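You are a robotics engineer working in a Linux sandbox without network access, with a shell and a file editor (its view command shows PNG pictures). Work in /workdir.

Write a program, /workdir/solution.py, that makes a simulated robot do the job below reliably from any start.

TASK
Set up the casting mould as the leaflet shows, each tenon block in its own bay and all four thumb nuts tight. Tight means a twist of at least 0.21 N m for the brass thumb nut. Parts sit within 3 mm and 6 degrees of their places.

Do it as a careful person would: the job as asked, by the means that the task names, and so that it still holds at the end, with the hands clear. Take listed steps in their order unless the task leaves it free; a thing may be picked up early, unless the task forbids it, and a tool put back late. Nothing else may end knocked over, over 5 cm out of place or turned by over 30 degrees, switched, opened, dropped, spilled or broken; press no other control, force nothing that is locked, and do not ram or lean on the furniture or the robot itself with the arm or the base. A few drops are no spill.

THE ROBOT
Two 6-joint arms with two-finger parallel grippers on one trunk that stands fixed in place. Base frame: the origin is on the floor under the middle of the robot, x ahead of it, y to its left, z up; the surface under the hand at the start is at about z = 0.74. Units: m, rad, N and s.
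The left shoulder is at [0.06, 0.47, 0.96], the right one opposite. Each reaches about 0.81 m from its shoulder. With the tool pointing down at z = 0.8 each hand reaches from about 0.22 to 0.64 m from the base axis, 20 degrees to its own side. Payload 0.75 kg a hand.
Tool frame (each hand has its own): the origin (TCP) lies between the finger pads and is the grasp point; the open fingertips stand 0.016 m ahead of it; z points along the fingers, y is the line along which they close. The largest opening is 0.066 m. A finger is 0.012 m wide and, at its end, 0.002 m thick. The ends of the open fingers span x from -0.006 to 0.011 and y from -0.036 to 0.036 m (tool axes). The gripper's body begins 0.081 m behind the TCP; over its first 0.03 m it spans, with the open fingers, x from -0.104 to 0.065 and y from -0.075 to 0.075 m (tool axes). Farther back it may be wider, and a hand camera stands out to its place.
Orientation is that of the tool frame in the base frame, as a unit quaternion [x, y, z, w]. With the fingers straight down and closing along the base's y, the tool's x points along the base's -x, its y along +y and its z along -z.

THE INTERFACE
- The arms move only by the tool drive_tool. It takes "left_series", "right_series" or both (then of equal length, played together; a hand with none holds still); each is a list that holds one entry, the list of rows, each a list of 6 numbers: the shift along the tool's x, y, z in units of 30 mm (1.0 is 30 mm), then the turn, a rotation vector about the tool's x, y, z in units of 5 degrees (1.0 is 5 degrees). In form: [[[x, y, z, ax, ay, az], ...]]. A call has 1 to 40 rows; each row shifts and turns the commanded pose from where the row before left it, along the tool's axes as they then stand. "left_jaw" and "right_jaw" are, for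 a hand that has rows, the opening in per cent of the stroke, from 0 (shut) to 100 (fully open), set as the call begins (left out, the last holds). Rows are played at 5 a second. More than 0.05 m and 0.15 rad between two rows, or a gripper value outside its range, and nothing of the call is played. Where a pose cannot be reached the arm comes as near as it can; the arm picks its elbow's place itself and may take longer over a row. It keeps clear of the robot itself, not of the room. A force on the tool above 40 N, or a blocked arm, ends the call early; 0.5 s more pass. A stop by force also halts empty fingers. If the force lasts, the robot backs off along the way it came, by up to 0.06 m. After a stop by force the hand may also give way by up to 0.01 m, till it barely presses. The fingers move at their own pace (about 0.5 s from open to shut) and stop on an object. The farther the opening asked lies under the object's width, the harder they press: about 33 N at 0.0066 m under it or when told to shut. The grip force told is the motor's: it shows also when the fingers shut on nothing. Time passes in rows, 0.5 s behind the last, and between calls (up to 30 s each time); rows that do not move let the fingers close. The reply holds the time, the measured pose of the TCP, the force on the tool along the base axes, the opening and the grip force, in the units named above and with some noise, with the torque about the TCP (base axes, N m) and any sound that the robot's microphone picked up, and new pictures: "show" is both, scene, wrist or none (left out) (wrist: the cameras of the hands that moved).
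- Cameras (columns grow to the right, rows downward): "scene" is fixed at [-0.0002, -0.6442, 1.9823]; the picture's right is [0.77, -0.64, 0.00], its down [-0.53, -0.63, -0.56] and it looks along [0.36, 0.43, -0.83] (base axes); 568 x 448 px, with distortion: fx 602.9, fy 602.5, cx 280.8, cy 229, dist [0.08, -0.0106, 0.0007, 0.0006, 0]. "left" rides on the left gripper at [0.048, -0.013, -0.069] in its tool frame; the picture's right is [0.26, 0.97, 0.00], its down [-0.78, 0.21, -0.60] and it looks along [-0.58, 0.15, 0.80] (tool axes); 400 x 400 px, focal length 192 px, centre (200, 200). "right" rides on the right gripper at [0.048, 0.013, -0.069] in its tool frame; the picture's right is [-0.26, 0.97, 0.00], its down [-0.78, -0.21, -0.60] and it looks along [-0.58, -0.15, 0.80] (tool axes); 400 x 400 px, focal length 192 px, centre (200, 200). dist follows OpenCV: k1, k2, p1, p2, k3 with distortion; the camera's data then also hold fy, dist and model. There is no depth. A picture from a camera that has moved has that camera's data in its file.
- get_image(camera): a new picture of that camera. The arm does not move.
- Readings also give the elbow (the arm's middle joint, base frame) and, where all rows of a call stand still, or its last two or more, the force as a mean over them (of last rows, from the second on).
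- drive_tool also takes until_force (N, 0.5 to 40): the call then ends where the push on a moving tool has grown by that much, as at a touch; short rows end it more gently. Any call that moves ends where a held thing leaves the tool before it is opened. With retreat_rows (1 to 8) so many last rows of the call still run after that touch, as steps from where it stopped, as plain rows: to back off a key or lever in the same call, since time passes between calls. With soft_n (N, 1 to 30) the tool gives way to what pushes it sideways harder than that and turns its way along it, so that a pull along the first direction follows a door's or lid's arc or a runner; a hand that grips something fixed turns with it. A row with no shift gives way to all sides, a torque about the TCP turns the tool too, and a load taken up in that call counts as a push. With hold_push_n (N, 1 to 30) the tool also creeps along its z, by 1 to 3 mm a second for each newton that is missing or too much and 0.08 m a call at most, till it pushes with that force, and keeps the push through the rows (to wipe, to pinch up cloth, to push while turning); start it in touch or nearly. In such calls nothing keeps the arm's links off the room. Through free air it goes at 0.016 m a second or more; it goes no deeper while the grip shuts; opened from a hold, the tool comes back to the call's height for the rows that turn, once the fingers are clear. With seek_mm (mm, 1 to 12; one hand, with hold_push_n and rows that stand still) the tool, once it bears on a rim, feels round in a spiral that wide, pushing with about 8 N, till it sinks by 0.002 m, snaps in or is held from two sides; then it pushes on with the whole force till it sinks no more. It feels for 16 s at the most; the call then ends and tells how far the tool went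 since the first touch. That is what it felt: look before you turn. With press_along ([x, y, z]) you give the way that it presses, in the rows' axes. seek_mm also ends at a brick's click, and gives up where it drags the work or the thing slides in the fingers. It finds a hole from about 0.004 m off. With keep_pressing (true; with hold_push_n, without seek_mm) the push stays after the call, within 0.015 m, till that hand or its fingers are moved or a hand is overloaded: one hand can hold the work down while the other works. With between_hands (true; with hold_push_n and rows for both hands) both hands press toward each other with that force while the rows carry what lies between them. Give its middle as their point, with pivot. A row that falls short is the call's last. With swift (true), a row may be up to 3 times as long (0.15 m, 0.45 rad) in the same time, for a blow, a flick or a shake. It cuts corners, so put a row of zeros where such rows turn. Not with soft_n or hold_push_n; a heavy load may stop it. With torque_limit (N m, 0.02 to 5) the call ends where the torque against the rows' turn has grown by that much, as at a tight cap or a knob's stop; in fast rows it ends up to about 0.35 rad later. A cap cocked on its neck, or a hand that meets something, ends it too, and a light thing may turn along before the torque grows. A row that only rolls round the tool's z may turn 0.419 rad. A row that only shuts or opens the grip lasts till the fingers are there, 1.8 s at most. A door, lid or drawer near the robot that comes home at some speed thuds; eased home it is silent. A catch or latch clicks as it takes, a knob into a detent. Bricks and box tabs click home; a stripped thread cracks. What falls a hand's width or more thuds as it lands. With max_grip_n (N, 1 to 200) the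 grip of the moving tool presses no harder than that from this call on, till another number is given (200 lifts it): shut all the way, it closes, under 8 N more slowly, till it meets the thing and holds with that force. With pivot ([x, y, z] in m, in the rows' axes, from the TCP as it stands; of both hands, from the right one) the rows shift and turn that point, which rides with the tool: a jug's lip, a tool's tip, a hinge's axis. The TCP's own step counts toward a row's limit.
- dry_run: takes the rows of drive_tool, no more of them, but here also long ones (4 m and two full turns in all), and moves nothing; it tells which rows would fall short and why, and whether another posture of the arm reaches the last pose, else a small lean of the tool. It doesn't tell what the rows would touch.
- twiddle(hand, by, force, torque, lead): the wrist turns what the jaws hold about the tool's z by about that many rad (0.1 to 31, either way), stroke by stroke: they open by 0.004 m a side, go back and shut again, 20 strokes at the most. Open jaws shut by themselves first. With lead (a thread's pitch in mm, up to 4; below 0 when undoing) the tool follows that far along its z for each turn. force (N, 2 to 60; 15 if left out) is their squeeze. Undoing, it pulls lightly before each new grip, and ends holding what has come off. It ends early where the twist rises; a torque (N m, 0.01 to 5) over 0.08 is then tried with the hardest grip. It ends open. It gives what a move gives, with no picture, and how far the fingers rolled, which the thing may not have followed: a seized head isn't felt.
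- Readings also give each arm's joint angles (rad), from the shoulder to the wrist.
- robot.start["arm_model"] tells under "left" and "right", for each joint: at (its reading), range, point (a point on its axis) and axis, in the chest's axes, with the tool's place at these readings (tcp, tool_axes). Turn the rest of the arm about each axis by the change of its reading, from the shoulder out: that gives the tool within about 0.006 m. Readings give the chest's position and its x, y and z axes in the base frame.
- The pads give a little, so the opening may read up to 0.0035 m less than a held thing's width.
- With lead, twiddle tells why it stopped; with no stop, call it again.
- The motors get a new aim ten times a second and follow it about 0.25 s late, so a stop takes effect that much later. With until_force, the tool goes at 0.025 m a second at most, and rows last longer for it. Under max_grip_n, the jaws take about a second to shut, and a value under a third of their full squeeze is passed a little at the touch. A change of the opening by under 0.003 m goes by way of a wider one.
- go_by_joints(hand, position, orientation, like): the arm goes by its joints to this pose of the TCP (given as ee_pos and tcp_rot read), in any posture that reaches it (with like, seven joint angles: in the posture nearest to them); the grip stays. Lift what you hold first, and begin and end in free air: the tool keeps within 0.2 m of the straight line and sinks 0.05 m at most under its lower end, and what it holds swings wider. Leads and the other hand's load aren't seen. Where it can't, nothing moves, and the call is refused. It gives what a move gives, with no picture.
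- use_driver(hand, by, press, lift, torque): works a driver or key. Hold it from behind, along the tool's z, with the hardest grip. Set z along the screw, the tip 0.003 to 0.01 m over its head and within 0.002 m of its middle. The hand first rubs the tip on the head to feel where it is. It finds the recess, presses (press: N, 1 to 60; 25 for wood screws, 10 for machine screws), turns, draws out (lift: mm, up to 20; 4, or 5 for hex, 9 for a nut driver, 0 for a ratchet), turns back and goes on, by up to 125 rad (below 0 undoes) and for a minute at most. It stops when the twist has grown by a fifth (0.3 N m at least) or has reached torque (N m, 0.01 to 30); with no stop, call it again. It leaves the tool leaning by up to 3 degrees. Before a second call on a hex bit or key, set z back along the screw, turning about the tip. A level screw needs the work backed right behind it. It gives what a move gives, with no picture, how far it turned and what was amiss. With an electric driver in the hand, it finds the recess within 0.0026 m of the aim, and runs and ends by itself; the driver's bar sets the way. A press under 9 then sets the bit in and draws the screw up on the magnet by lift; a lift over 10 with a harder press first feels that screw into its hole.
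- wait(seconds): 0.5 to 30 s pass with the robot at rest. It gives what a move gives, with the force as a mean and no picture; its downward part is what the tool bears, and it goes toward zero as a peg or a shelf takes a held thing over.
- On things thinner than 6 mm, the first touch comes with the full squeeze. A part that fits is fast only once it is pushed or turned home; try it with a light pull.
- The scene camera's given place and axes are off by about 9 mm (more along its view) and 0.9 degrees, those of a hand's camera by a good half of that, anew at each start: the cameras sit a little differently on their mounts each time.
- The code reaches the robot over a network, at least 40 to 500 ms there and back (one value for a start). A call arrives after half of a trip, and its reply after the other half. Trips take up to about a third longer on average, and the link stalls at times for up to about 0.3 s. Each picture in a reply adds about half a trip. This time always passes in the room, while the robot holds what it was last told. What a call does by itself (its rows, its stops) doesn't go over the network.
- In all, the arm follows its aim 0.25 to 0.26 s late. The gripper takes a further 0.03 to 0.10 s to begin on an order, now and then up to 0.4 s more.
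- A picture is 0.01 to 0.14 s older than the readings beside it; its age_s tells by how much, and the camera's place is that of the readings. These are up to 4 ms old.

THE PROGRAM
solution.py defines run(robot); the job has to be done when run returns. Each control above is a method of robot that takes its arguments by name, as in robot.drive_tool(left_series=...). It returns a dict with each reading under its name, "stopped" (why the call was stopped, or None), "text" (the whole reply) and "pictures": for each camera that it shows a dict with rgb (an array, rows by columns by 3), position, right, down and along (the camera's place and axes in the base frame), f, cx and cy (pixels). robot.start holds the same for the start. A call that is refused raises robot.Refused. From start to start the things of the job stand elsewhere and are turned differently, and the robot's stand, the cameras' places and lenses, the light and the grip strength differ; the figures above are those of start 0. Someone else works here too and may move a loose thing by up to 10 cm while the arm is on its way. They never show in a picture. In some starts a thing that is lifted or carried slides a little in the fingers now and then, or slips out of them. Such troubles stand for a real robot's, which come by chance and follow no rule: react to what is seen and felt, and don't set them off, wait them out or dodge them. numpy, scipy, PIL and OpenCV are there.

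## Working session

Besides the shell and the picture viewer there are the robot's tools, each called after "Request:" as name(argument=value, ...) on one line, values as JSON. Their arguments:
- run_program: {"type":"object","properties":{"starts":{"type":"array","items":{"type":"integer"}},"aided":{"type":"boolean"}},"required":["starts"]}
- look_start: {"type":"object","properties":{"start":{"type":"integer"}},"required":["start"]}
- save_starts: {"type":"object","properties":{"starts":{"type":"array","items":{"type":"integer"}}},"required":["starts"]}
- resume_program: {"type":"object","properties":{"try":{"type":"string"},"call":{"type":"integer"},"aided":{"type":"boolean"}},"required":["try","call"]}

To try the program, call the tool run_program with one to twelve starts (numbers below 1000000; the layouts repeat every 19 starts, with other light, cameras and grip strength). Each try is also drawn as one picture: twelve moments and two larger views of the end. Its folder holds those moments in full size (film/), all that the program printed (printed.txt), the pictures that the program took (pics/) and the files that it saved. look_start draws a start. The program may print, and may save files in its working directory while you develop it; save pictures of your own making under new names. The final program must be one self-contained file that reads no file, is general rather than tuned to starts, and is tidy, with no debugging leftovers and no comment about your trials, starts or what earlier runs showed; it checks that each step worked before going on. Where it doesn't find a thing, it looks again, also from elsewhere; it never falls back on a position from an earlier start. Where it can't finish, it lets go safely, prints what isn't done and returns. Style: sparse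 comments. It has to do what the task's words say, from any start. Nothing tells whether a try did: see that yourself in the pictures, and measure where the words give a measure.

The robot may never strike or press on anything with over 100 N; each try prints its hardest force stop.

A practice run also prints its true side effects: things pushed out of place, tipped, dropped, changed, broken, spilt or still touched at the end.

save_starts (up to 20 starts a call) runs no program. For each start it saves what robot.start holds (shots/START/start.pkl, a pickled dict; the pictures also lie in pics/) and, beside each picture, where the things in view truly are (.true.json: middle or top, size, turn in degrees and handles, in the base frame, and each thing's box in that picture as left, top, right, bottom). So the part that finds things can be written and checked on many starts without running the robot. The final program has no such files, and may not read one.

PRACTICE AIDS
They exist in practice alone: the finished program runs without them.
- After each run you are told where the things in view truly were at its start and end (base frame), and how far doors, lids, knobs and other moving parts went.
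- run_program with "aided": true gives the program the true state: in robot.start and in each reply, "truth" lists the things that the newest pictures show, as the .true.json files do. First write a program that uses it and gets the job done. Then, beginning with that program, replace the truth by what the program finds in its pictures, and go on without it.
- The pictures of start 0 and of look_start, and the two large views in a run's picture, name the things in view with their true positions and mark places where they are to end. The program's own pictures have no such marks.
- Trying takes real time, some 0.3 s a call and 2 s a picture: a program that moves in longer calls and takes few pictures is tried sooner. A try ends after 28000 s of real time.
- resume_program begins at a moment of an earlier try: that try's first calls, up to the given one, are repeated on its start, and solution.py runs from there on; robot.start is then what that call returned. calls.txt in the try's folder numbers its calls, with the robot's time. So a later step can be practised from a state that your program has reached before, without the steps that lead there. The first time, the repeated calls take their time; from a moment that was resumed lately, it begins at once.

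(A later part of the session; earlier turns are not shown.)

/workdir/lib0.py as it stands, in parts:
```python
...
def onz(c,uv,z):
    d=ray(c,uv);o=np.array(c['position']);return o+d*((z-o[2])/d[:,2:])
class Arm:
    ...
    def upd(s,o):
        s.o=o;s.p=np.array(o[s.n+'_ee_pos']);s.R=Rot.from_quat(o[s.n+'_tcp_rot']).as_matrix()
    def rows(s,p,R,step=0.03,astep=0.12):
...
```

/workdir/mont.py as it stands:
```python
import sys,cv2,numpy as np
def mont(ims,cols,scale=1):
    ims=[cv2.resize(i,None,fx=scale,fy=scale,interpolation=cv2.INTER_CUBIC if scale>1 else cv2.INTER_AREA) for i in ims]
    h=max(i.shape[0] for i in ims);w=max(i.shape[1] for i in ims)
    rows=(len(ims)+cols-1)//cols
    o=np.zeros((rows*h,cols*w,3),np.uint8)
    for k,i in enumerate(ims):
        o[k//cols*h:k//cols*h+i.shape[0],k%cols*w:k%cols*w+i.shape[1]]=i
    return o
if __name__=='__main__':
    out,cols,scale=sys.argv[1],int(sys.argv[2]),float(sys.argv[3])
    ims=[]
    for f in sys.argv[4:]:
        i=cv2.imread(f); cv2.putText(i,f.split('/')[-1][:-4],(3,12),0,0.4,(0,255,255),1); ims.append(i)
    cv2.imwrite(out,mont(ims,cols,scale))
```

Request:
run_program(starts=[3,7])

```text
start 3: the program ran to its end; ended at 219 s after 94 calls; force stops 0; side effects: none; picture: runs/005_start3/film.png
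truly, at the start (base frame, m): red tenon block middle [0.497, -0.4, 0.756], turned 165.0 degrees; green tenon block middle [0.31, -0.202, 0.756], turned -18.0 degrees; blue tenon block middle [0.349, -0.338, 0.762], turned 165.0 degrees; yellow end wall middle [0.581, 0.277, 0.775], turned -90.0 degrees; yellow end wall middle [0.628, 0.277, 0.775], turned -90.0 degrees; white bay wall middle [0.397, 0.277, 0.773], turned -90.0 degrees; white bay wall middle [0.442, 0.277, 0.773], turned -90.0 degrees; white bay wall middle [0.487, 0.277, 0.773], turned -90.0 degrees; white bay wall middle [0.532, 0.277, 0.773], turned -90.0 degrees; aluminium clamp bar middle [0.51, -0.127, 0.768], turned -90.0 degrees; aluminium clamp bar middle [0.51, -0.183, 0.768], turned -90.0 degrees; thick red washer middle [0.363, -0.153, 0.751], turned 21.0 degrees; thick red washer middle [0.412, -0.356, 0.756], turned -108.0 degrees; thick red washer middle [0.49, -0.325, 0.756], turned -70.0 degrees; thick red washer middle [0.337, -0.277, 0.744], turned -117.0 degrees; brass thumb nut middle [0.338, -0.055, 0.748], turned 172.0 degrees
truly, at the end (base frame, m): red tenon block middle [0.497, -0.4, 0.756], turned 165.0 degrees; green tenon block middle [0.31, -0.202, 0.756], turned -18.0 degrees; blue tenon block middle [0.349, -0.338, 0.762], turned 165.0 degrees; yellow end wall middle [0.581, 0.277, 0.775], turned -90.0 degrees; yellow end wall middle [0.628, 0.277, 0.775], turned -90.0 degrees; white bay wall middle [0.397, 0.277, 0.773], turned -90.0 degrees; white bay wall middle [0.442, 0.277, 0.773], turned -90.0 degrees; white bay wall middle [0.487, 0.277, 0.773], turned -90.0 degrees; white bay wall middle [0.532, 0.277, 0.773], turned -90.0 degrees; aluminium clamp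 bar middle [0.51, -0.127, 0.768], turned -90.0 degrees; aluminium clamp bar middle [0.51, -0.183, 0.768], turned -90.0 degrees; thick red washer middle [0.363, -0.153, 0.751], turned 21.0 degrees; thick red washer middle [0.412, -0.356, 0.756], turned -108.0 degrees; thick red washer middle [0.49, -0.325, 0.756], turned -70.0 degrees; thick red washer middle [0.337, -0.277, 0.744], turned -117.0 degrees; brass thumb nut middle [0.338, -0.055, 0.748], turned 172.0 degrees
r [ 0.25 -0.45  1.05] r0.347 e [-0.2 -0.6  0.8] [0.2 0.1 0. ] F [6.3, -0.2, 5.1]  2.6
l [0.431 0.007 1.   ] r0.572 e [  1.9  -0.3 -11.2] [ 0.4  0.3 -0.3] F [15.3, -18.0, 1.8]  103.5
l [0.25 0.45 1.05] r0.347 e [ 0.2  0.8 -4.3] [-1.4 -0.6 -0.2] F [7.5, -1.4, 2.8]  109.1
r [ 0.389 -0.078  1.   ] r0.522 e [ -0.3   2.6 -15.2] [-1.3  0.8 -0.2] F [1.4, 1.8, -7.3]  214.8
r [ 0.25 -0.45  1.05] r0.347 e [1.4 3.1 0.3] [ 0.2 -0.3 -0.1] F [7.4, 0.7, 2.4]  218.6

start 7: the program ran to its end; ended at 215 s after 94 calls; force stops 0; side effects: none; picture: runs/005_start7/film.png
truly, at the start (base frame, m): red tenon block middle [0.378, -0.036, 0.756], turned 110.0 degrees; green tenon block middle [0.738, -0.293, 0.756], turned -76.0 degrees; blue tenon block middle [0.373, -0.219, 0.756], turned -4.0 degrees; yellow end wall middle [0.631, 0.277, 0.775], turned -90.0 degrees; yellow end wall middle [0.678, 0.277, 0.775], turned -90.0 degrees; white bay wall middle [0.447, 0.277, 0.773], turned -90.0 degrees; white bay wall middle [0.492, 0.277, 0.773], turned -90.0 degrees; white bay wall middle [0.537, 0.277, 0.773], turned -90.0 degrees; white bay wall middle [0.582, 0.277, 0.773], turned -90.0 degrees; aluminium clamp bar middle [0.56, -0.127, 0.768], turned -90.0 degrees; aluminium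 clamp bar middle [0.56, -0.183, 0.768], turned -90.0 degrees; thick red washer middle [0.504, -0.446, 0.744], turned 161.0 degrees; thick red washer middle [0.338, -0.346, 0.744], turned -175.0 degrees; thick red washer middle [0.599, -0.268, 0.756], turned 48.0 degrees; thick red washer middle [0.537, -0.387, 0.744], turned 57.0 degrees; brass thumb nut middle [0.372, -0.142, 0.748], turned 172.0 degrees
truly, at the end (base frame, m): red tenon block middle [0.378, -0.036, 0.756], turned 110.0 degrees; green tenon block middle [0.738, -0.293, 0.756], turned -76.0 degrees; blue tenon block middle [0.373, -0.219, 0.756], turned -4.0 degrees; yellow end wall middle [0.631, 0.277, 0.775], turned -90.0 degrees; yellow end wall middle [0.678, 0.277, 0.775], turned -90.0 degrees; white bay wall middle [0.447, 0.277, 0.773], turned -90.0 degrees; white bay wall middle [0.492, 0.277, 0.773], turned -90.0 degrees; white bay wall middle [0.537, 0.277, 0.773], turned -90.0 degrees; white bay wall middle [0.582, 0.277, 0.773], turned -90.0 degrees; aluminium clamp bar middle [0.56, -0.127, 0.768], turned -90.0 degrees; aluminium clamp bar middle [0.56, -0.183, 0.768], turned -90.0 degrees; thick red washer middle [0.504, -0.446, 0.744], turned 161.0 degrees; thick red washer middle [0.338, -0.346, 0.744], turned -175.0 degrees; thick red washer middle [0.599, -0.268, 0.756], turned 48.0 degrees; thick red washer middle [0.537, -0.387, 0.744], turned 57.0 degrees; brass thumb nut middle [0.372, -0.142, 0.748], turned 172.0 degrees
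r [ 0.25 -0.45  1.05] r0.347 e [1.3 0.5 0.6] [ 0.5 -0.1  0. ] F [7.2, 1.0, 3.6]  2.8
l [ 0.37  -0.007  1.   ] r0.550 e [  0.4   0.4 -15. ] [1.6 1.  0. ] F [0.7, -1.4, -6.7]  107.5
l [0.25 0.45 1.05] r0.347 e [ 1.4 -1.5  1.3] [-0.7 -0.2  0.1] F [7.8, -1.9, 3.4]  111.4
r [ 0.392 -0.058  1.   ] r0.501 e [ 1.5  2.6 -8.8] [-0.5  0.6 -0.4] F [12.7, 12.5, 0.3]  210.6
r [ 0.25 -0.45  1.05] r0.347 e [0.6 3.6 1.3] [ 0.8 -0.1 -0.2] F [6.9, 1.3, 4.3]  214.1
```

```bash
cd /workdir; python3 - <<'E'
from lib0 import *
from mont import mont
log=pickle.load(open('runs/005_start3/log.pkl','rb'))
ims=[]
for k,o in enumerate(log[:20]):
    i=o['o']['pictures'][o['n']]['rgb'][:,:,::-1].copy();cv2.putText(i,str(k),(3,390),0,.6,(0,255,255),2);ims.append(i)
cv2.imwrite('tmp/a.png',mont(ims,5,1))
E
```

```text
(no output)
```

View /workdir/tmp/a.png

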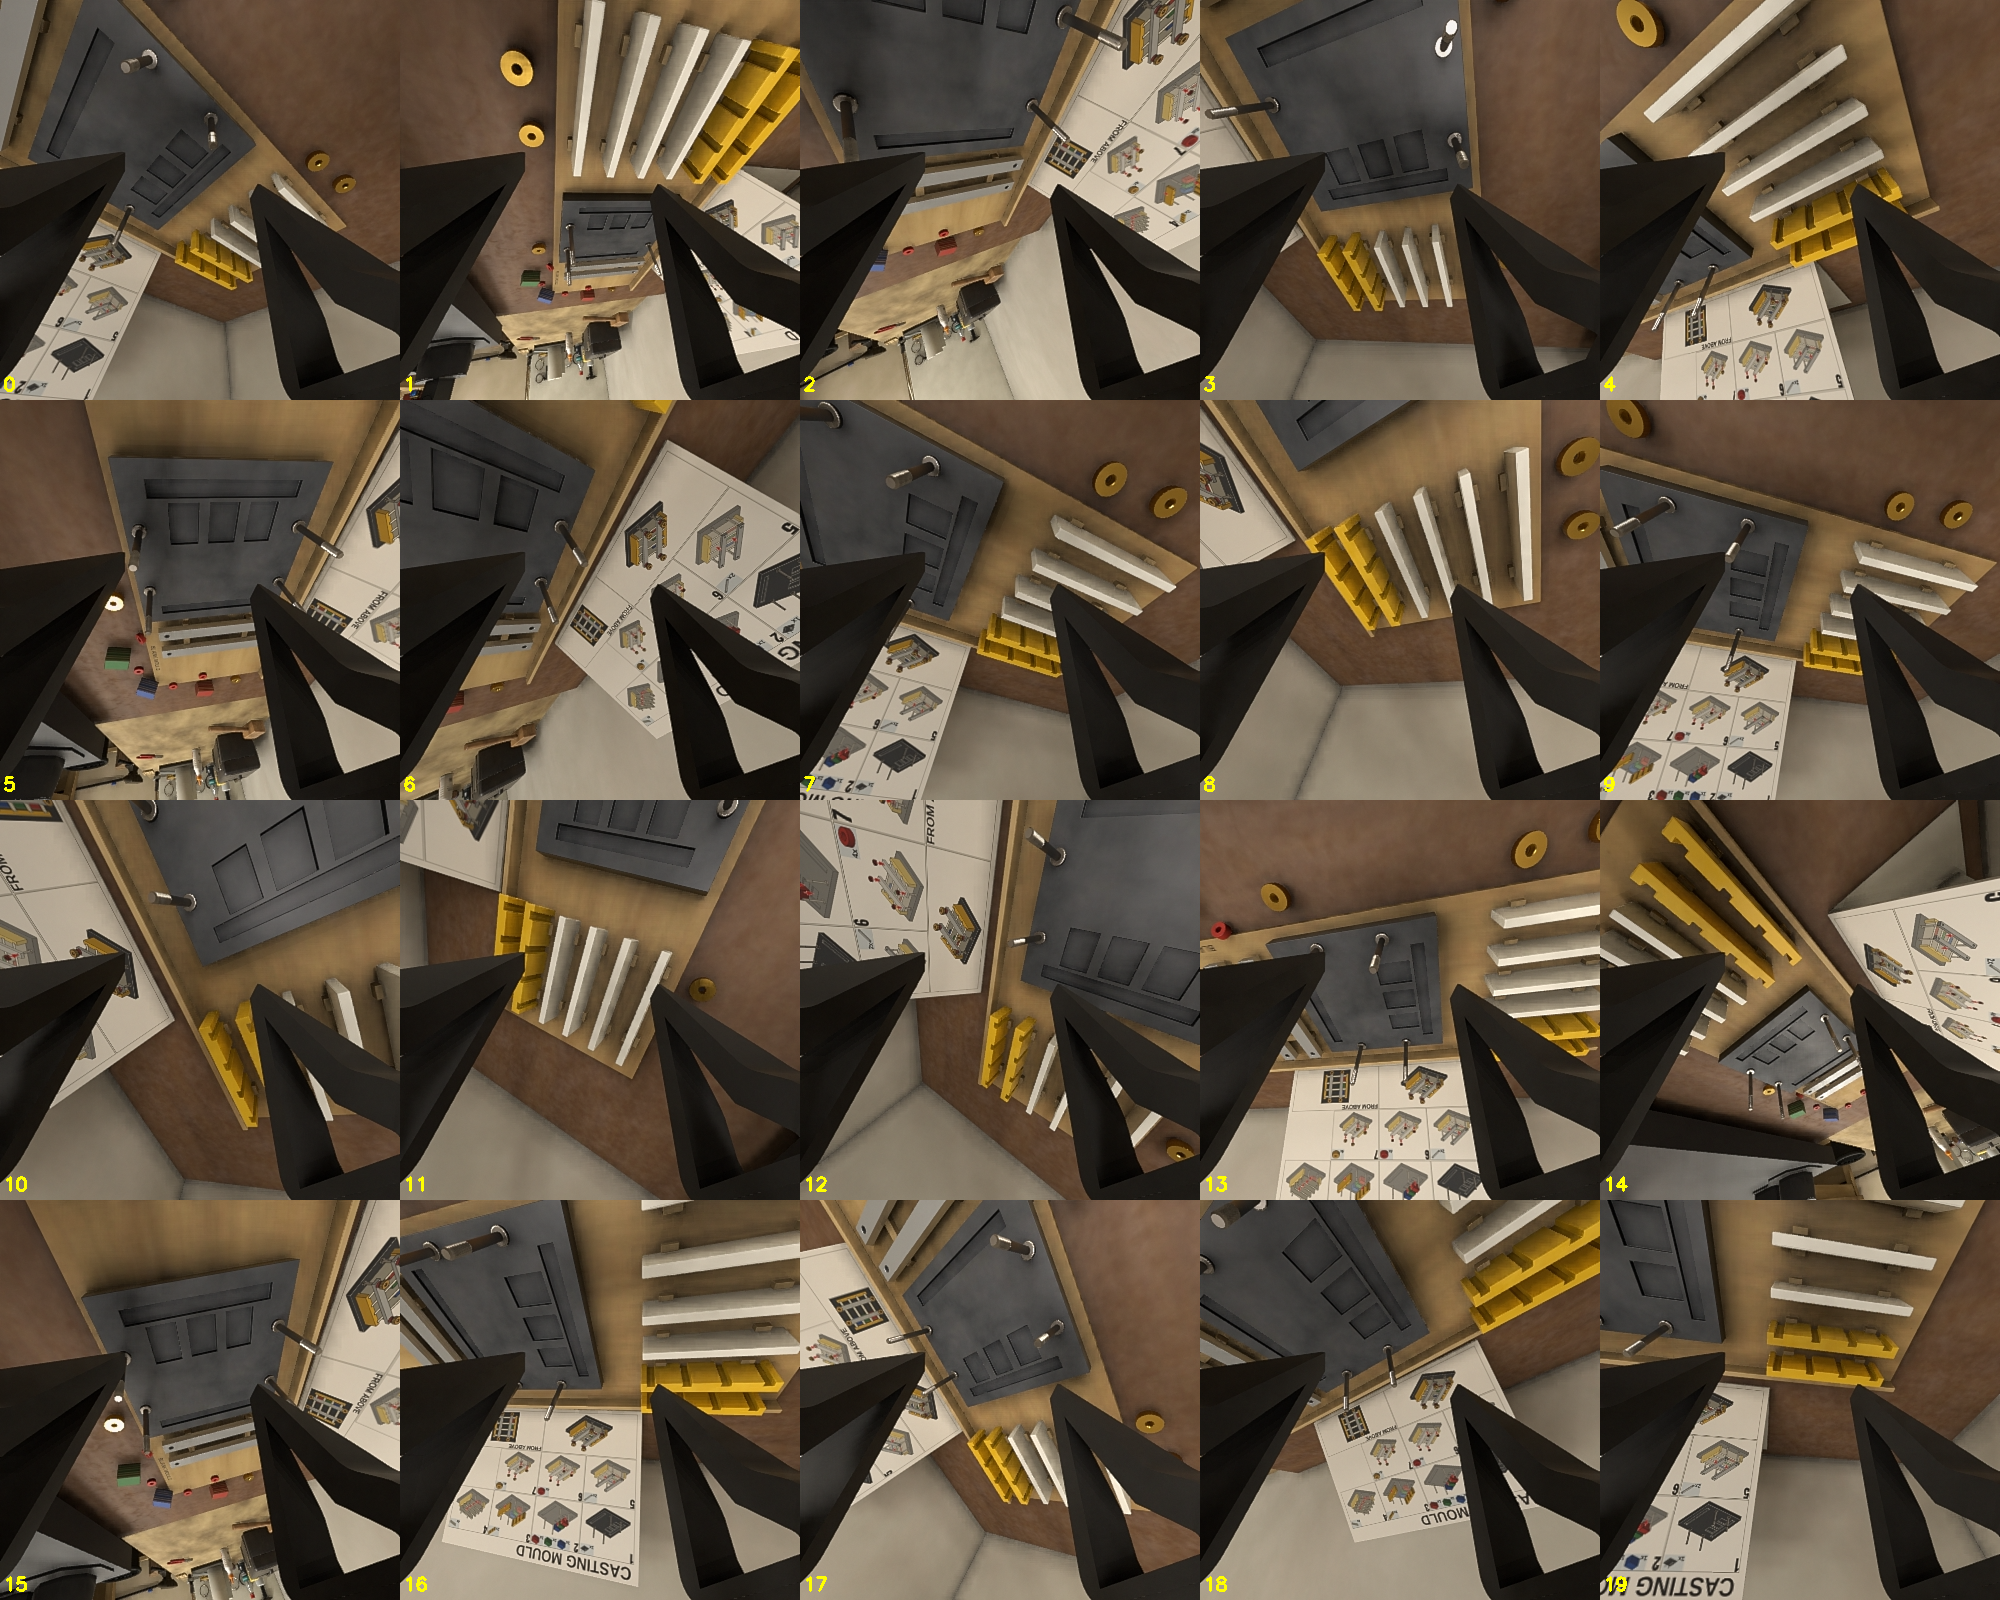

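```bash
cd /workdir; python3 - <<'E'
from lib0 import *
from mont import mont
log=pickle.load(open('runs/005_start3/log.pkl','rb'))
def im(k): o=log[k];return o['o']['pictures'][o['n']]['rgb'][:,:,::-1].copy()
def g(i): return (255*(i/255.)**.7).astype(np.uint8)
ims=[im(14)[0:200,10:210],g(im(5)[20:220,100:300]),im(19)[20:220,150:350],g(im(7)[0:200,20:220]),g(im(2)[0:200,150:350]),im(18)[0:200,200:400]]
cv2.imwrite('tmp/a.png',mont(ims,3,3.2))
E
```

```text
(no output)
```

View /workdir/tmp/a.png

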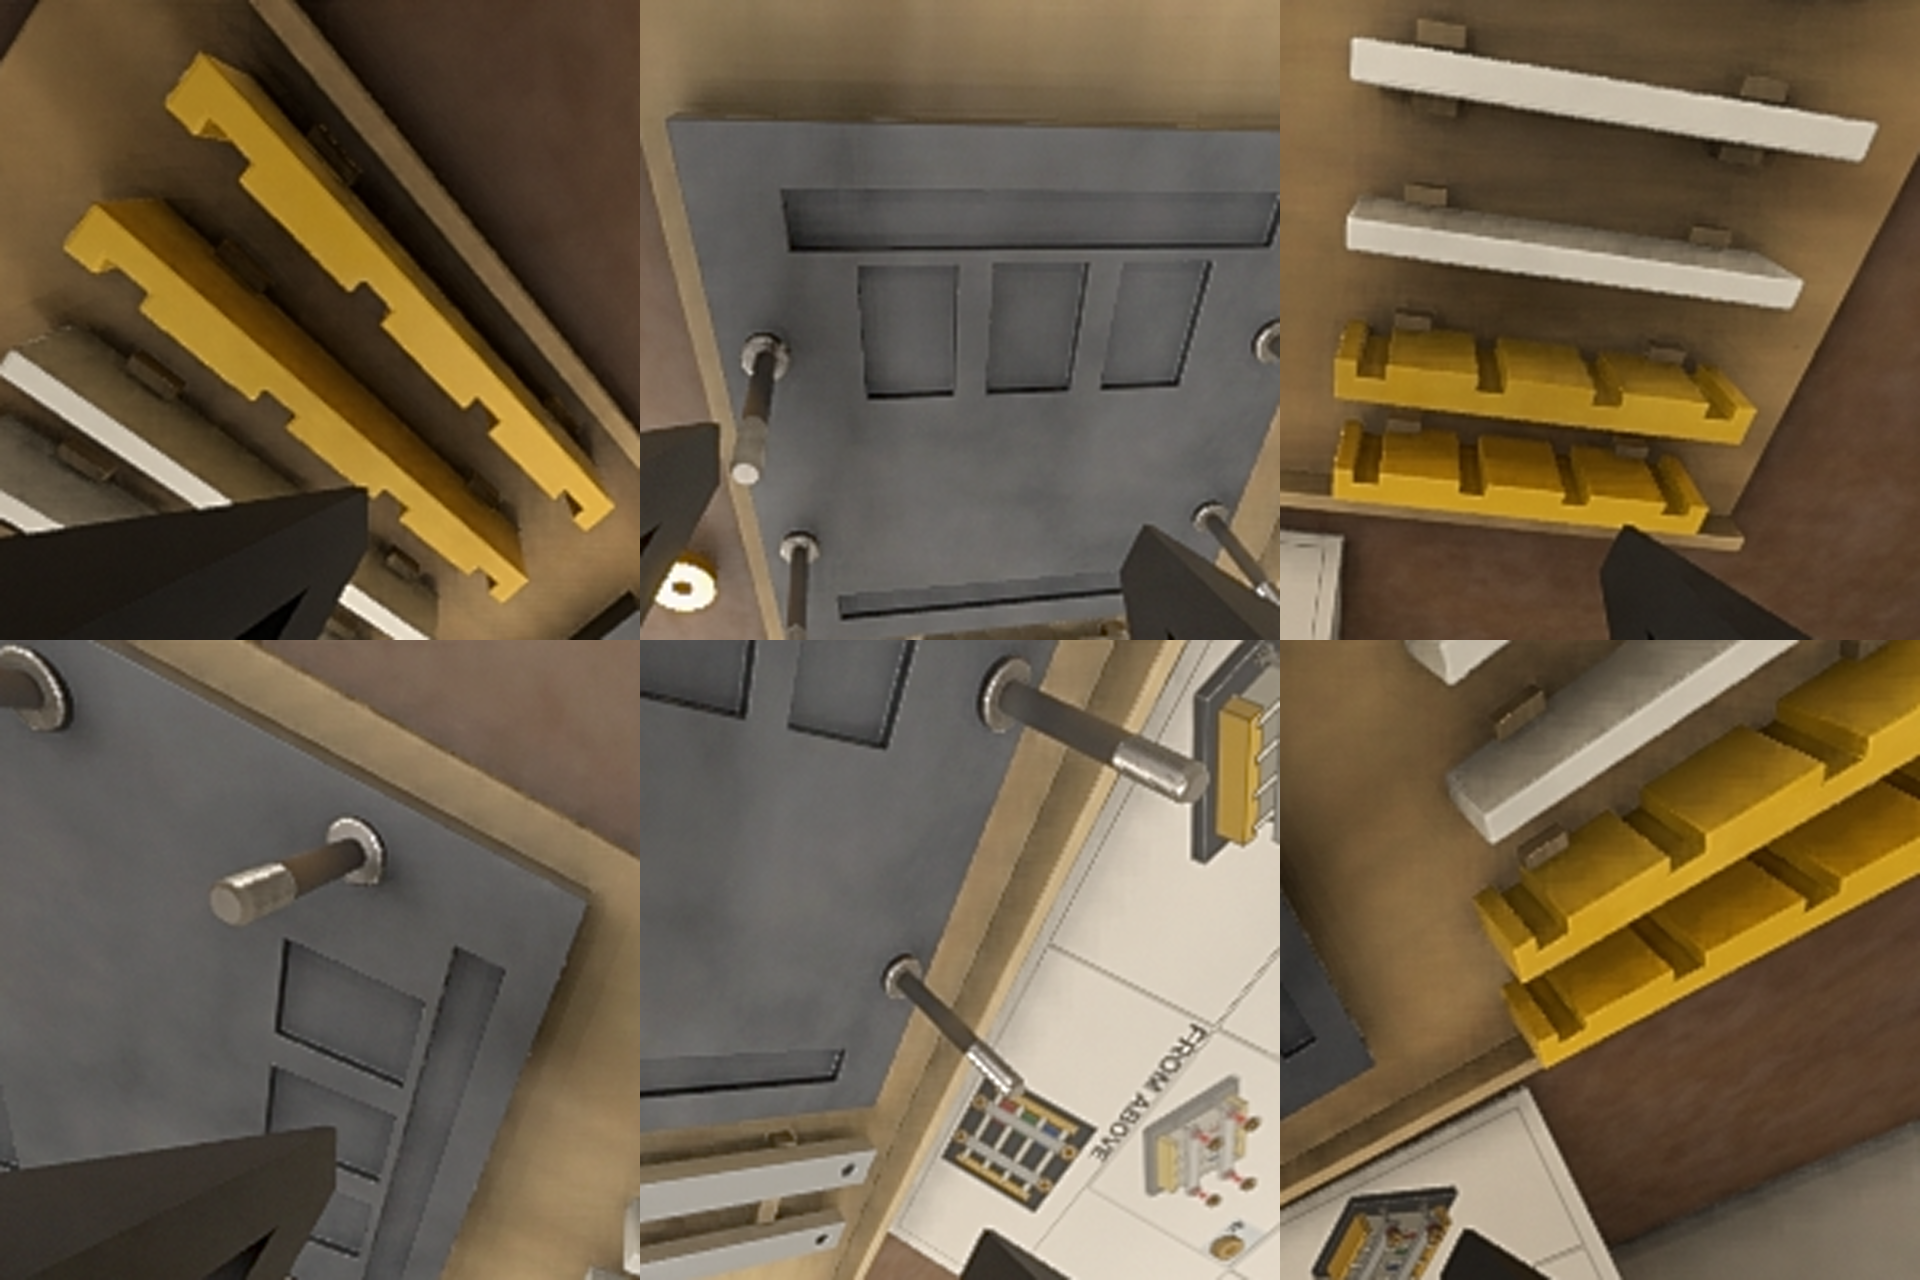

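```bash
cd /workdir; mkdir -p src; cat > src/a_base.py <<'E'
"""Set up the casting mould: tenon blocks, end walls, bay walls, clamp bars, washers and thumb nuts."""
import itertools

import cv2
import numpy as np
from scipy.spatial import ConvexHull
from scipy.spatial.transform import Rotation

MM = 1e-3
DEG = np.pi / 180
UP = np.array([0.0, 0.0, 1.0])
norm = np.linalg.norm


# ---------------------------------------------------------------- poses

def rot_x(a):
    c, s = np.cos(a), np.sin(a)
    return np.array([[1, 0, 0], [0, c, -s], [0, s, c]])


def rot_y(a):
    c, s = np.cos(a), np.sin(a)
    return np.array([[c, 0, s], [0, 1, 0], [-s, 0, c]])


def rot_z(a):
    c, s = np.cos(a), np.sin(a)
    return np.array([[c, -s, 0], [s, c, 0], [0, 0, 1]])


def rot(vector):
    return cv2.Rodrigues(np.array(vector, float))[0]


def rotvec(R):
    return Rotation.from_matrix(R).as_rotvec()


def pose(p=(0, 0, 0), R=None):
    T = np.eye(4)
    T[:3, 3] = p
    if R is not None:
        T[:3, :3] = R
    return T


def inv(T):
    return pose(-T[:3, :3].T @ T[:3, 3], T[:3, :3].T)


def apply(T, points):
    return np.asarray(points) @ T[:3, :3].T + T[:3, 3]


def nudged(T, d):
    """T shifted by d[:3] and turned about its own origin by d[3:], both along the outer axes."""
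    return pose(T[:3, 3] + d[:3], rot(d[3:]) @ T[:3, :3])


def shifted(T, d):
    return pose(T[:3, 3] + d, T[:3, :3])


def gap(A, B):
    """The nudge that takes A to B."""
    return np.r_[B[:3, 3] - A[:3, 3], rotvec(B[:3, :3] @ A[:3, :3].T)]


def unit(v):
    return v / np.maximum(norm(v, axis=-1, keepdims=True), 1e-12)


def yaw_of(T):
    return np.arctan2(T[1, 0], T[0, 0])


def wrap(a, period=2 * np.pi):
    return (a + period / 2) % period - period / 2


def spread(shift, turn):
    """Covariance of a nudge from its standard deviations in mm and degrees."""
    return np.diag(np.r_[np.broadcast_to(shift, 3) * MM, np.broadcast_to(turn, 3) * DEG] ** 2)

E
cat > src/b_shapes.py <<'E'

# ---------------------------------------------------------------- solids

COLOURS = {
    'none': (100, 100, 100), 'table': (108, 80, 64), 'tray': (165, 135, 88), 'plate': (72, 74, 79),
    'white': (200, 198, 192), 'yellow': (200, 155, 35), 'alu': (148, 150, 152), 'red': (175, 62, 54),
    'green': (72, 115, 68), 'blue': (62, 88, 160), 'brass': (160, 120, 42), 'black': (28, 28, 28),
    'shank': (55, 50, 46), 'steel': (140, 135, 130), 'paper': (190, 186, 178)}
MATERIAL = {name: k for k, name in enumerate(COLOURS)}
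LOG_COLOUR = np.log(np.array(list(COLOURS.values()), float) + 12)
CORNERS = np.array(list(itertools.product((-1, 1), repeat=3)))
BOX_EDGES = [(i, j) for i in range(8) for j in range(i) if (CORNERS[i] != CORNERS[j]).sum() == 1]


class Shape:
    """Boxes, upright cylinders and convex hulls in one frame, with the lines that show in a picture."""

    def __init__(self):
        self.boxes, self.cylinders, self.hulls = [], [], []
        self.lines, self.rings = [], []

    def box(self, centre, size, material, weight=1.0, R=np.eye(3)):
        centre, half = np.array(centre) * MM, np.array(size) * MM / 2
        self.boxes.append((centre, R, half, MATERIAL[material]))
        corners = centre + (CORNERS * half) @ R.T
        if weight:
            self.lines += [(corners[i], corners[j], weight, 0) for i, j in BOX_EDGES]
        return self

    def span(self, x, y, z, material, weight=1.0):
        ends = np.array([x, y, z], float)
        return self.box(ends.mean(1), np.abs(ends[:, 1] - ends[:, 0]), material, weight)

    def cylinder(self, xy, z, diameter, material, weight=1.0, rims=(1, 1)):
        centre = np.array([*xy, (z[0] + z[1]) / 2]) * MM
        self.cylinders.append((centre, diameter * MM / 2, (z[1] - z[0]) * MM / 2, MATERIAL[material], weight))
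        for level, share in zip(z, rims):
            if weight * share:
                self.rings.append((np.array([*xy, level]) * MM, diameter * MM / 2, weight * share, 0))
        return self

    def hole(self, xy, levels, diameter, weight=1.0):
        self.rings += [(np.array([*xy, z]) * MM, diameter * MM / 2, weight, 1) for z in levels]
        return self

    def recess(self, xy, z, size, weight=1.0):
        corners = [np.array([xy[0] + a * size[0] / 2, xy[1] + b * size[1] / 2, z]) * MM
                   for a, b in ((-1, -1), (1, -1), (1, 1), (-1, 1))]
        self.lines += [(corners[k - 1], corners[k], weight, 1) for k in range(4)]
        return self

    def hull(self, points, material):
        points = np.array(points) * MM
        self.hulls.append((np.unique(ConvexHull(points).equations.round(9), axis=0), MATERIAL[material]))
        return self


class Body:
    def __init__(self, kind, shape, T):
        self.kind, self.shape, self.T = kind, shape, T


def cast(bodies, origin, rays):
    """First hit of each ray: its parameter, the material, the surface normal and the body's index."""
    count = len(rays)
    depth, material = np.full(count, np.inf), np.zeros(count, int)
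    normal, owner = np.zeros((count, 3)), np.full(count, -1)

    def keep(near, far, normals, index, stuff, R):
        hit = np.flatnonzero((near <= far) & (near > 1e-4) & (near < depth))
        if len(hit):
            depth[hit], material[hit], owner[hit] = near[hit], stuff, index
            normal[hit] = normals(hit) @ R.T

    with np.errstate(all='ignore'):
        for index, body in enumerate(bodies):
            R = body.T[:3, :3]
            o, d = (origin - body.T[:3, 3]) @ R, R.T @ rays.T
            for centre, axes, half, stuff in body.shape.boxes:
                rate = 1 / (axes.T @ d)
                middle, width = ((centre - o) @ axes)[:, None] * rate, half[:, None] * np.abs(rate)
                enter = middle - width
                keep(enter.max(0), (middle + width).min(0),
                     lambda h: -np.sign(rate[:, h].T) * np.eye(3)[enter[:, h].argmax(0)], index, stuff, R @ axes)
            for centre, radius, half, stuff, _ in body.shape.cylinders:
                e = o - centre
                a, b = d[0] ** 2 + d[1] ** 2, e[0] * d[0] + e[1] * d[1]
                root = np.sqrt(b * b - a * (e[0] ** 2 + e[1] ** 2 - radius ** 2))
                side, cap = (-b - root) / a, -e[2] / d[2] - half / np.abs(d[2])
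                far = np.minimum((-b + root) / a, -e[2] / d[2] + half / np.abs(d[2]))
                keep(np.maximum(side, cap), far,
                     lambda h: np.where((side[h] > cap[h])[:, None],
                                        (e + d[:, h].T * side[h, None]) * [1, 1, 0] / radius,
                                        -np.sign(d[2, h])[:, None] * UP), index, stuff, R)
            for planes, stuff in body.shape.hulls:
                rate = planes[:, :3] @ d
                t = -(planes[:, :3] @ o + planes[:, 3])[:, None] / rate
                enter = np.where(rate < 0, t, -np.inf)
                keep(enter.max(0), np.where(rate > 0, t, np.inf).min(0),
                     lambda h: planes[enter[:, h].argmax(0), :3], index, stuff, R)
    return depth, material, normal, owner

E
cat > src/c_vision.py <<'E'

# ---------------------------------------------------------------- fitting models to pictures

class View:
    """A picture and the camera's pose T (x right, y down, z along)."""

    def __init__(self, picture):
        self.rgb = picture['rgb'].astype(np.float32)
        self.smooth = cv2.GaussianBlur(self.rgb, (0, 0), 0.6)
        self.focus = np.array([picture['f'], picture.get('fy', picture['f'])])
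        self.centre = np.array([picture['cx'], picture['cy']]) - 0.5
        self.dist = np.array(picture.get('dist', np.zeros(5)), float)
        axes = np.column_stack([picture['right'], picture['down'], picture['along']])
        self.T = pose(picture['position'], Rotation.from_matrix(axes).as_matrix())
        self.size = np.array(self.rgb.shape[1::-1])

    def project(self, points):
        local = (np.asarray(points) - self.T[:3, 3]) @ self.T[:3, :3]
        xy = local[..., :2] / np.maximum(local[..., 2:], 1e-4)
        if self.dist.any():
            k1, k2, p1, p2, k3 = self.dist
            xy = xy.clip(-1.2, 1.2)
            x, y = xy[..., 0], xy[..., 1]
            r = x * x + y * y
            scale = 1 + r * (k1 + r * (k2 + r * k3))
            xy = np.stack([x * scale + 2 * p1 * x * y + p2 * (r + 2 * x * x),
                           y * scale + p1 * (r + 2 * y * y) + 2 * p2 * x * y], -1)
        return xy * self.focus + self.centre

    def rays(self, pixels):
        xy = (np.reshape(pixels, (-1, 2)) - self.centre) / self.focus
        if self.dist.any():
            xy = cv2.undistortPoints(xy[:, None], np.eye(3), self.dist)[:, 0]
        return np.column_stack([xy, np.ones(len(xy))]) @ self.T[:3, :3].T

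    def on_level(self, pixels, z):
        rays = self.rays(pixels)
        return self.T[:3, 3] + rays * (z - self.T[2, 3]) / rays[:, 2:]

    def inside(self, pixels, border=3):
        return ((pixels > border) & (pixels < self.size - 1 - border)).all(-1)

    def colours(self, pixels):
        flat = pixels.reshape(len(pixels), -1, 2).astype(np.float32)
        found = cv2.remap(self.smooth, flat[..., 0], flat[..., 1], cv2.INTER_LINEAR, borderMode=cv2.BORDER_REPLICATE)
        return found.reshape(*pixels.shape[:-1], 3)


def outline(body, view, pitch):
    """Points on a body's lines, about `pitch` pixels apart: rows of point, tangent, weight, is-a-recess."""
    shape = body.shape
    eye = apply(inv(body.T), view.T[:3, 3])
    lines, rows = list(shape.lines), [np.zeros((0, 8))]
    for centre, radius, half, _, weight in shape.cylinders:
        to_eye = (eye - centre)[:2]
        if weight and norm(to_eye) > radius:
            for side in (-1, 1):
                a = np.arctan2(to_eye[1], to_eye[0]) + side * np.arccos(radius / norm(to_eye))
                point = centre + radius * np.array([np.cos(a), np.sin(a), 0])
                lines.append((point - half * UP, point + half * UP, weight, 0))
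    if lines:
        a, b, weight, dark = (np.array(column) for column in zip(*lines))
        steps = np.linspace(0, 1, 13)
        knots = a[:, None] + (b - a)[:, None] * steps[:, None]
        sights = unit(knots - eye)
        run = np.cumsum(norm(np.diff(sights, axis=1), axis=2), 1) * view.focus[0]
        for k in np.flatnonzero(run[:, -1] > 4):
            total = run[k, -1]
            count = max(1, int((total - 3) / pitch))
            share = np.interp(1.5 + (np.arange(count) + 0.5) / count * (total - 3), np.r_[0, run[k]], steps)
            rest = np.tile(np.r_[unit(b[k] - a[k]), weight[k], dark[k]], (count, 1))
            rows.append(np.hstack([a[k] + share[:, None] * (b[k] - a[k]), rest]))
    for centre, radius, weight, dark in shape.rings:
        count = int(np.clip(2 * np.pi * radius * view.focus[0] / norm(centre - eye) / pitch * 1.3, 8, 80))
        a = np.arange(count) * 2 * np.pi / count
        c, s, one = np.cos(a), np.sin(a), np.ones(count)
        rows.append(np.column_stack([centre + radius * np.column_stack([c, s, 0 * c]), -s, c, 0 * c,
                                     weight * one, dark * one]))
    rows = np.vstack(rows)
    rows[:, :3], rows[:, 3:6] = apply(body.T, rows[:, :3]), rows[:, 3:6] @ body.T[:3, :3].T
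    return rows


def contrast_space(log_step):
    """A step of log colour with hue weighted above brightness."""
    mean = log_step.mean(-1, keepdims=True)
    return 0.6 * mean + 2.0 * (log_step - mean)


class Edges:
    """Visible model edge points of some bodies, and the picture's edges found across each of them."""

    def __init__(self, view, bodies, scene, pitch=5.0):
        parts = [outline(body, view, pitch) for body in bodies]
        rows = np.vstack(parts)
        index = np.repeat(np.arange(len(parts)), [len(p) for p in parts])
        eye = view.T[:3, 3]
        pixel = view.project(rows[:, :3])
        along = view.project(rows[:, :3] + 1e-4 * rows[:, 3:6]) - pixel
        depth = (rows[:, :3] - eye) @ view.T[:3, 2]
        seen = view.inside(pixel) & (depth > 0.015) & (norm(along, axis=1) > 1.5e-5 * view.focus[0] / np.abs(depth))
        rows, index, pixel, along, depth = rows[seen], index[seen], pixel[seen], unit(along[seen]), depth[seen]
        across = along @ [[0, 1], [-1, 0]]
        count = len(rows)
        offsets = np.array([-0.05, 0.05, -1.7, 1.7])[:, None, None]
        probes = view.rays(pixel + offsets * across) if count else np.zeros((0, 3))
        hit, stuff, normal, _ = cast(scene, eye, probes)
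        hit, stuff, normal = hit.reshape(4, count), stuff.reshape(4, count), normal.reshape(4, count, 3)
        with np.errstate(invalid='ignore'):
            step = np.abs(hit[0] - hit[1]) > 2 * MM
        real = (stuff[0] != stuff[1]) | ((normal[0] * normal[1]).sum(1) < 0.8) | step | (rows[:, 7] > 0)
        seen = real & (hit[:2].min(0) > depth * 0.992 - 0.3 * MM)
        black = MATERIAL['black']
        own = (stuff[:2] == black).any(0) & (np.abs(hit[:2].min(0) - depth) < 2 * MM)
        seen &= own | ~(stuff[2:] == black).any(0)
        shade = LOG_COLOUR[stuff[2:]] + np.log(0.62 + 0.38 * normal[2:, :, 2:].clip(-0.5, 1))
        expect = contrast_space(shade[1] - shade[0])
        recess = rows[:, 7] > 0
        inward = view.project(rows[:, :3] + 1e-4 * np.cross(UP, rows[:, 3:6])) - pixel
        expect[recess] = -0.12 * np.sign((inward * across).sum(1))[recess, None]
        expect[(stuff[2:] == 0).any(0)] = 0
        crowded = (stuff[:2] != stuff[2:]).any(0) | ((normal[:2] * normal[2:]).sum(2) < 0.5).any(0) & (stuff[:2] > 0).all(0)
        self.view = view
        self.point, self.index, self.pixel = rows[seen, :3], index[seen], pixel[seen]
        self.along, self.across, self.expect = along[seen], across[seen], expect[seen]
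        self.weight = (rows[:, 6] * np.where(crowded, 0.35, 1.0))[seen]
        steps = np.eye(3)[:, None] * 1e-5
        self.slope = ((view.project(self.point + steps) - self.pixel) * self.across).sum(2).T / 1e-5

    def jacobian(self, centre):
        """Pixels that each point moves across its edge for a nudge about `centre`."""
        return np.hstack([self.slope, np.cross(self.point - centre, self.slope)])

    def search(self, reach, keep=6):
        s = np.arange(-reach - 2.5, reach + 2.6, 0.5)
        if not len(self.pixel):
            self.offset = self.score = np.zeros((0, keep))
            return self
        line = self.pixel[:, None] + s[:, None] * self.across[:, None]
        profile = sum(self.view.colours(line + t * self.along[:, None]) for t in (-1.2, 0, 1.2)) / 3
        change = norm(profile[:, 2:] - profile[:, :-2], axis=2)
        before, here, after = change[:, 2:-4], change[:, 3:-3], change[:, 4:-2]
        step = contrast_space(np.log(profile[:, 8:] + 12) - np.log(profile[:, :-8] + 12))
        size, wanted = norm(step, axis=2), norm(self.expect, axis=1)[:, None]
        cosine = (unit(step) * unit(self.expect)[:, None]).sum(2)
        trust = (wanted / 0.35).clip(0, 1)
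        match = trust * ((cosine + 0.3) / 1.3).clip(0, 1) ** 2 + (1 - trust) * (0.5 + 0.4 * cosine * (wanted > 0.05))
        strong = size ** 2 / (size ** 2 + (0.06 + 0.3 * wanted) ** 2)
        peak = (here >= before) & (here > after) & (here > 2.0) & self.view.inside(line[:, 4:-4], 1)
        score = peak * match * strong
        offset = s[4:-4] + 0.25 * (before - after) / np.minimum(before - 2 * here + after, -1e-6)
        best = np.argsort(-score, axis=1)[:, :keep]
        self.score = np.take_along_axis(score, best, 1)
        self.offset = np.where(self.score > 0, np.take_along_axis(offset, best, 1), 0)
        return self


def solve_edges(J, offset, score, weight, mean, cov, rng, starts=3):
    """The step that lays the model's edges on the picture's: step, information, mean support."""
    root = np.linalg.cholesky(cov)
    K = J @ root
    centre = np.linalg.solve(root, mean)
    size = np.sqrt(np.average((K ** 2).sum(1), weights=weight))

    def support(x, sigma):
        return score * np.exp(-0.5 * ((offset - (K @ x)[:, None]) / sigma) ** 2)

    guesses, blur = [np.zeros(len(mean))], min(size, 1.6)
    if size > 2.0:
        blur = max(1.5, size / 7)
        cells = np.arange(-48, 48.1, 0.75)
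        table = (score[..., None] * np.exp(-0.5 * ((offset[..., None] - cells) / blur) ** 2)).max(1) * weight[:, None]
        some = np.arange(len(K))[::max(1, len(K) // 400)]
        swarm = centre + 1.2 * rng.standard_normal((2500, len(mean)))
        for jitter in (0.35, 0.15, 0):
            cell = ((swarm @ K[some].T + 48) / 0.75 + 0.5).astype(int).clip(0, len(cells) - 1)
            merit = table[some, cell].sum(1) / weight[some].sum() - 0.003 * ((swarm - centre) ** 2).sum(1)
            best = swarm[np.argsort(-merit)[:40]]
            swarm = np.vstack([best, np.repeat(best, 25, 0) + jitter * rng.standard_normal((1000, len(mean)))])
        for x in best:
            if len(guesses) <= starts and all(np.std(K @ (x - g)) > 1.5 for g in guesses):
                guesses.append(x)
    results = []
    for x in guesses:
        for sigma in np.r_[np.geomspace(max(blur, 0.7), 0.55, 7), 0.55, 0.55]:
            share = support(x, sigma) ** 1.0
            share /= share.sum(1, keepdims=True) + 0.12
            w = weight * EDGE_WORTH / sigma ** 2
            info = (K.T * (w * share.sum(1))) @ K
            x = np.linalg.solve(info + np.eye(len(x)), K.T @ (w * (share * offset).sum(1)) + centre)
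        fit = support(x, 0.8).max(1)
        results.append((np.average(fit, weights=weight) - 0.003 * ((x - centre) ** 2).sum(), x, info, fit))
    _, x, info, fit = max(results, key=lambda r: r[0])
    back = np.linalg.inv(root)
    return root @ x, back.T @ info @ back, fit


EDGE_WORTH = 0.25


def search_reach(J, cov):
    return float(np.clip(np.ceil(2.5 * np.sqrt(np.percentile(((J @ cov) * J).sum(1), 80))), 3, 45))


def locate_camera(view, landmarks, scene, cov, rng, riders=()):
    """Refine view.T against the landmarks. Riders move with the camera. Gives information and support."""
    start = view.T.copy()
    held = [inv(start) @ body.T for body in riders]
    info, fit, now = np.zeros((6, 6)), 0.0, cov
    for attempt in range(5):
        edges = Edges(view, landmarks, scene)
        if len(edges.point) < 25:
            return np.zeros((6, 6)), 0.0
        J = -edges.jacobian(view.T[:3, 3])
        edges.search(search_reach(J, now))
        if attempt == 0:
            step, info, fit = solve_edges(J, edges.offset, edges.score, edges.weight, np.zeros(6), cov, rng)
        else:
            step, info, fit = solve_edges(J, edges.offset, edges.score, edges.weight, gap(view.T, start), cov, None)
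        view.T = nudged(view.T, step)
        for body, grip in zip(riders, held):
            body.T = view.T @ grip
        moved = np.std(J @ step)
        now = cov * min(1.0, (1.2 + 0.2 * moved) ** 2 / np.mean(((J @ cov) * J).sum(1)))
        if moved < 0.35:
            break
    return info, float(np.average(fit, weights=edges.weight))

E
python3 - <<'E'
s=open('/workdir/src/c_vision.py').read()
s=s.replace("    if size > 2.0:\n","    if size > 2.0 and rng is not None:\n").replace("support(x, sigma) ** 1.0","support(x, sigma)")
open('/workdir/src/c_vision.py','w').write(s)
E
cat > dev.py <<'E'
import glob,pickle,json,time,sys
for _f in sorted(glob.glob('/workdir/src/[a-z]_*.py')): exec(compile(open(_f).read(),_f,'exec'))
from mont import mont
np.set_printoptions(suppress=True,linewidth=200,precision=3)
def draw(view,bodies,scene,scale=2,gamma=.75,crop=None):
    im=(255*(view.rgb[:,:,::-1]/255)**gamma).astype(np.uint8)
    im=cv2.resize(im,None,fx=scale,fy=scale,interpolation=cv2.INTER_CUBIC)
    e=Edges(view,bodies,scene,4).search(3)
    fit=(e.score*np.exp(-.5*(e.offset/.8)**2)).max(1) if len(e.pixel) else []
    for p,f in zip(e.pixel,fit):
        cv2.circle(im,tuple(np.round(((p+.5)*scale-.5)*8).astype(int)),8,(0,255,0) if f>.25 else (255,0,255),-1,cv2.LINE_AA,3)
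    if crop is not None: x,y,w,h=crop;im=im[int(y*scale):int((y+h)*scale),int(x*scale):int((x+w)*scale)]
    return im
E
cat > geo.py <<'E'
from dev import *
P0=dict(px=118,py=110,pz=18,sx=98,sy=40,sd=8,st=110,sj=88,cd=16,ch=3,kx=45,ky=50,kw=34,kl=47,gy=83,gw=18,gl=168,
 t0=-130,t1=168,ty0=-390,ty1=375,rw=8,rh=25,wy=247,ys=45,yw=12,yd=6,bh=98,bd=10,lx=200,ly0=-240,ly1=175,lz=-12,ltx=340,ltz=245)
# frame: origin on the tray's top (z=.752) under the plate's middle
def build(P):
    P=type('P',(),P);s=Shape()
    s.span((-P.px,P.px),(-P.py,P.py),(0,P.pz),'plate')
    for a in(-1,1):
        s.recess((0,a*P.gy),P.pz,(P.gl,P.gw))
        for b in(-1,1):
            xy=(a*P.sx,b*P.sy)
            s.cylinder(xy,(P.pz,P.pz+P.ch),P.cd,'steel',.4);s.cylinder(xy,(P.pz,P.sj),P.sd,'shank',1,(0,1));s.cylinder(xy,(P.sj,P.st),P.sd,'steel',1,(0,1))
    for k in(-1,0,1): s.recess((k*P.kx,P.ky),P.pz,(P.kw,P.kl))
    s.span((P.t0,P.t1),(P.ty0,P.ty1),(-12,0),'tray');s.span((P.t1-P.rw,P.t1),(P.ty0,P.ty1),(0,P.rh),'tray')
    s.span((-400,500),(-700,700),(-40,-12),'table',0)
    d=np.array([P.ltx-P.lx,0,P.ltz-P.lz]);R=rot_y(np.arctan2(d[0],d[2]))
    s.box(np.array([P.lx,(P.ly0+P.ly1)/2,P.lz])+d/2+R[:,0],(2,P.ly1-P.ly0,norm(d)),'paper',1,R)
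    for x in(-113,-68,-23,22): s.box((x,P.wy,21),(10,161,42),'white')
    for x in(71,118):
        s.span((x-8+P.yd,x+8),(P.wy-83,P.wy+83),(0,46),'yellow')
        e=[-83]+[k*P.ys+a*P.yw/2 for k in(-1.5,-.5,.5,1.5) for a in(-1,1)]+[83]
        for k in range(5): s.span((x-8,x-8+P.yd),(P.wy+e[2*k],P.wy+e[2*k+1]),(0,46),'yellow')
    for y in(-404,-460):
        s.box((0,P.wy+y,16),(220,24,12),'alu')
        for a in(-1,1): s.hole((a*P.bh,P.wy+y),[22],P.bd)
    return s
def finger_body(n,T):
    s=Shape()
    for g in(-1,1): s.hull([(x,g*y,z) for x,y,z in[(-7,32,17),(9,32,17),(-7,36,17),(9,36,17),(-22,32,-60),(22,32,-60),(-22,66,-60),(22,66,-60)]],'black')
    return Body('f',s,T)
def load(run,C):
    log=pickle.load(open(f'runs/{run}/log.pkl','rb'));V=[]
    for o in log:
        n=o['n']
        if n=='scene':continue
        v=View(o['o']['pictures'][n]);v.n=n;v.o=o;v.run=run
        tool=pose(o['o'][n+'_ee_pos'],Rotation.from_quat(o['o'][n+'_tcp_rot']).as_matrix())
        v.tool=inv(v.T)@tool;v.read=v.T.copy();v.C=np.array(C);v.T=shifted(v.T,-v.C);V.append(v)
    return V
if __name__=='__main__':
    V=load('005_start3',(.51,.03,.752));rng=np.random.default_rng(0)
    B=Body('s',build(P0),np.eye(4));ims=[]
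    for k in(0,5,7,13,17,24,27,30):
        v=V[k];f=finger_body(v.n,v.T@v.tool);t=time.time();T0=v.T.copy()
        info,fit=locate_camera(v,[B],[B,f],spread(6,2.5),rng,[f]);d=gap(T0,v.T)
        print(k,round(fit,2),d[:3]*1e3,d[3:]/DEG,round(time.time()-t,2))
        ims.append(draw(v,[B],[B,f],1.25))
    cv2.imwrite('tmp/a.png',mont(ims,4))
E
python3 geo.py
```

```text
0 0.25 [-0.51  10.667  3.188] [ 0.258 -2.255  0.946] 0.16
5 0.34 [20.045  9.799  7.474] [1.807 0.269 0.666] 0.12
7 0.26 [ -5.251   6.101 -12.749] [ 2.246 -2.477  1.249] 0.14
13 0.26 [ -2.39    4.099 -10.039] [ 2.167 -2.95   3.121] 0.09
17 0.26 [ -4.755   9.896 -17.521] [ 0.343 -3.26   1.083] 0.12
24 0.23 [1.691 3.851 4.489] [-4.094 -4.012  1.917] 0.09
27 0.34 [ 7.784 -0.242  9.511] [-4.187 -0.553  2.631] 0.1
30 0.33 [-0.747  5.738 -6.315] [-3.762 -4.11   2.537] 0.07
```

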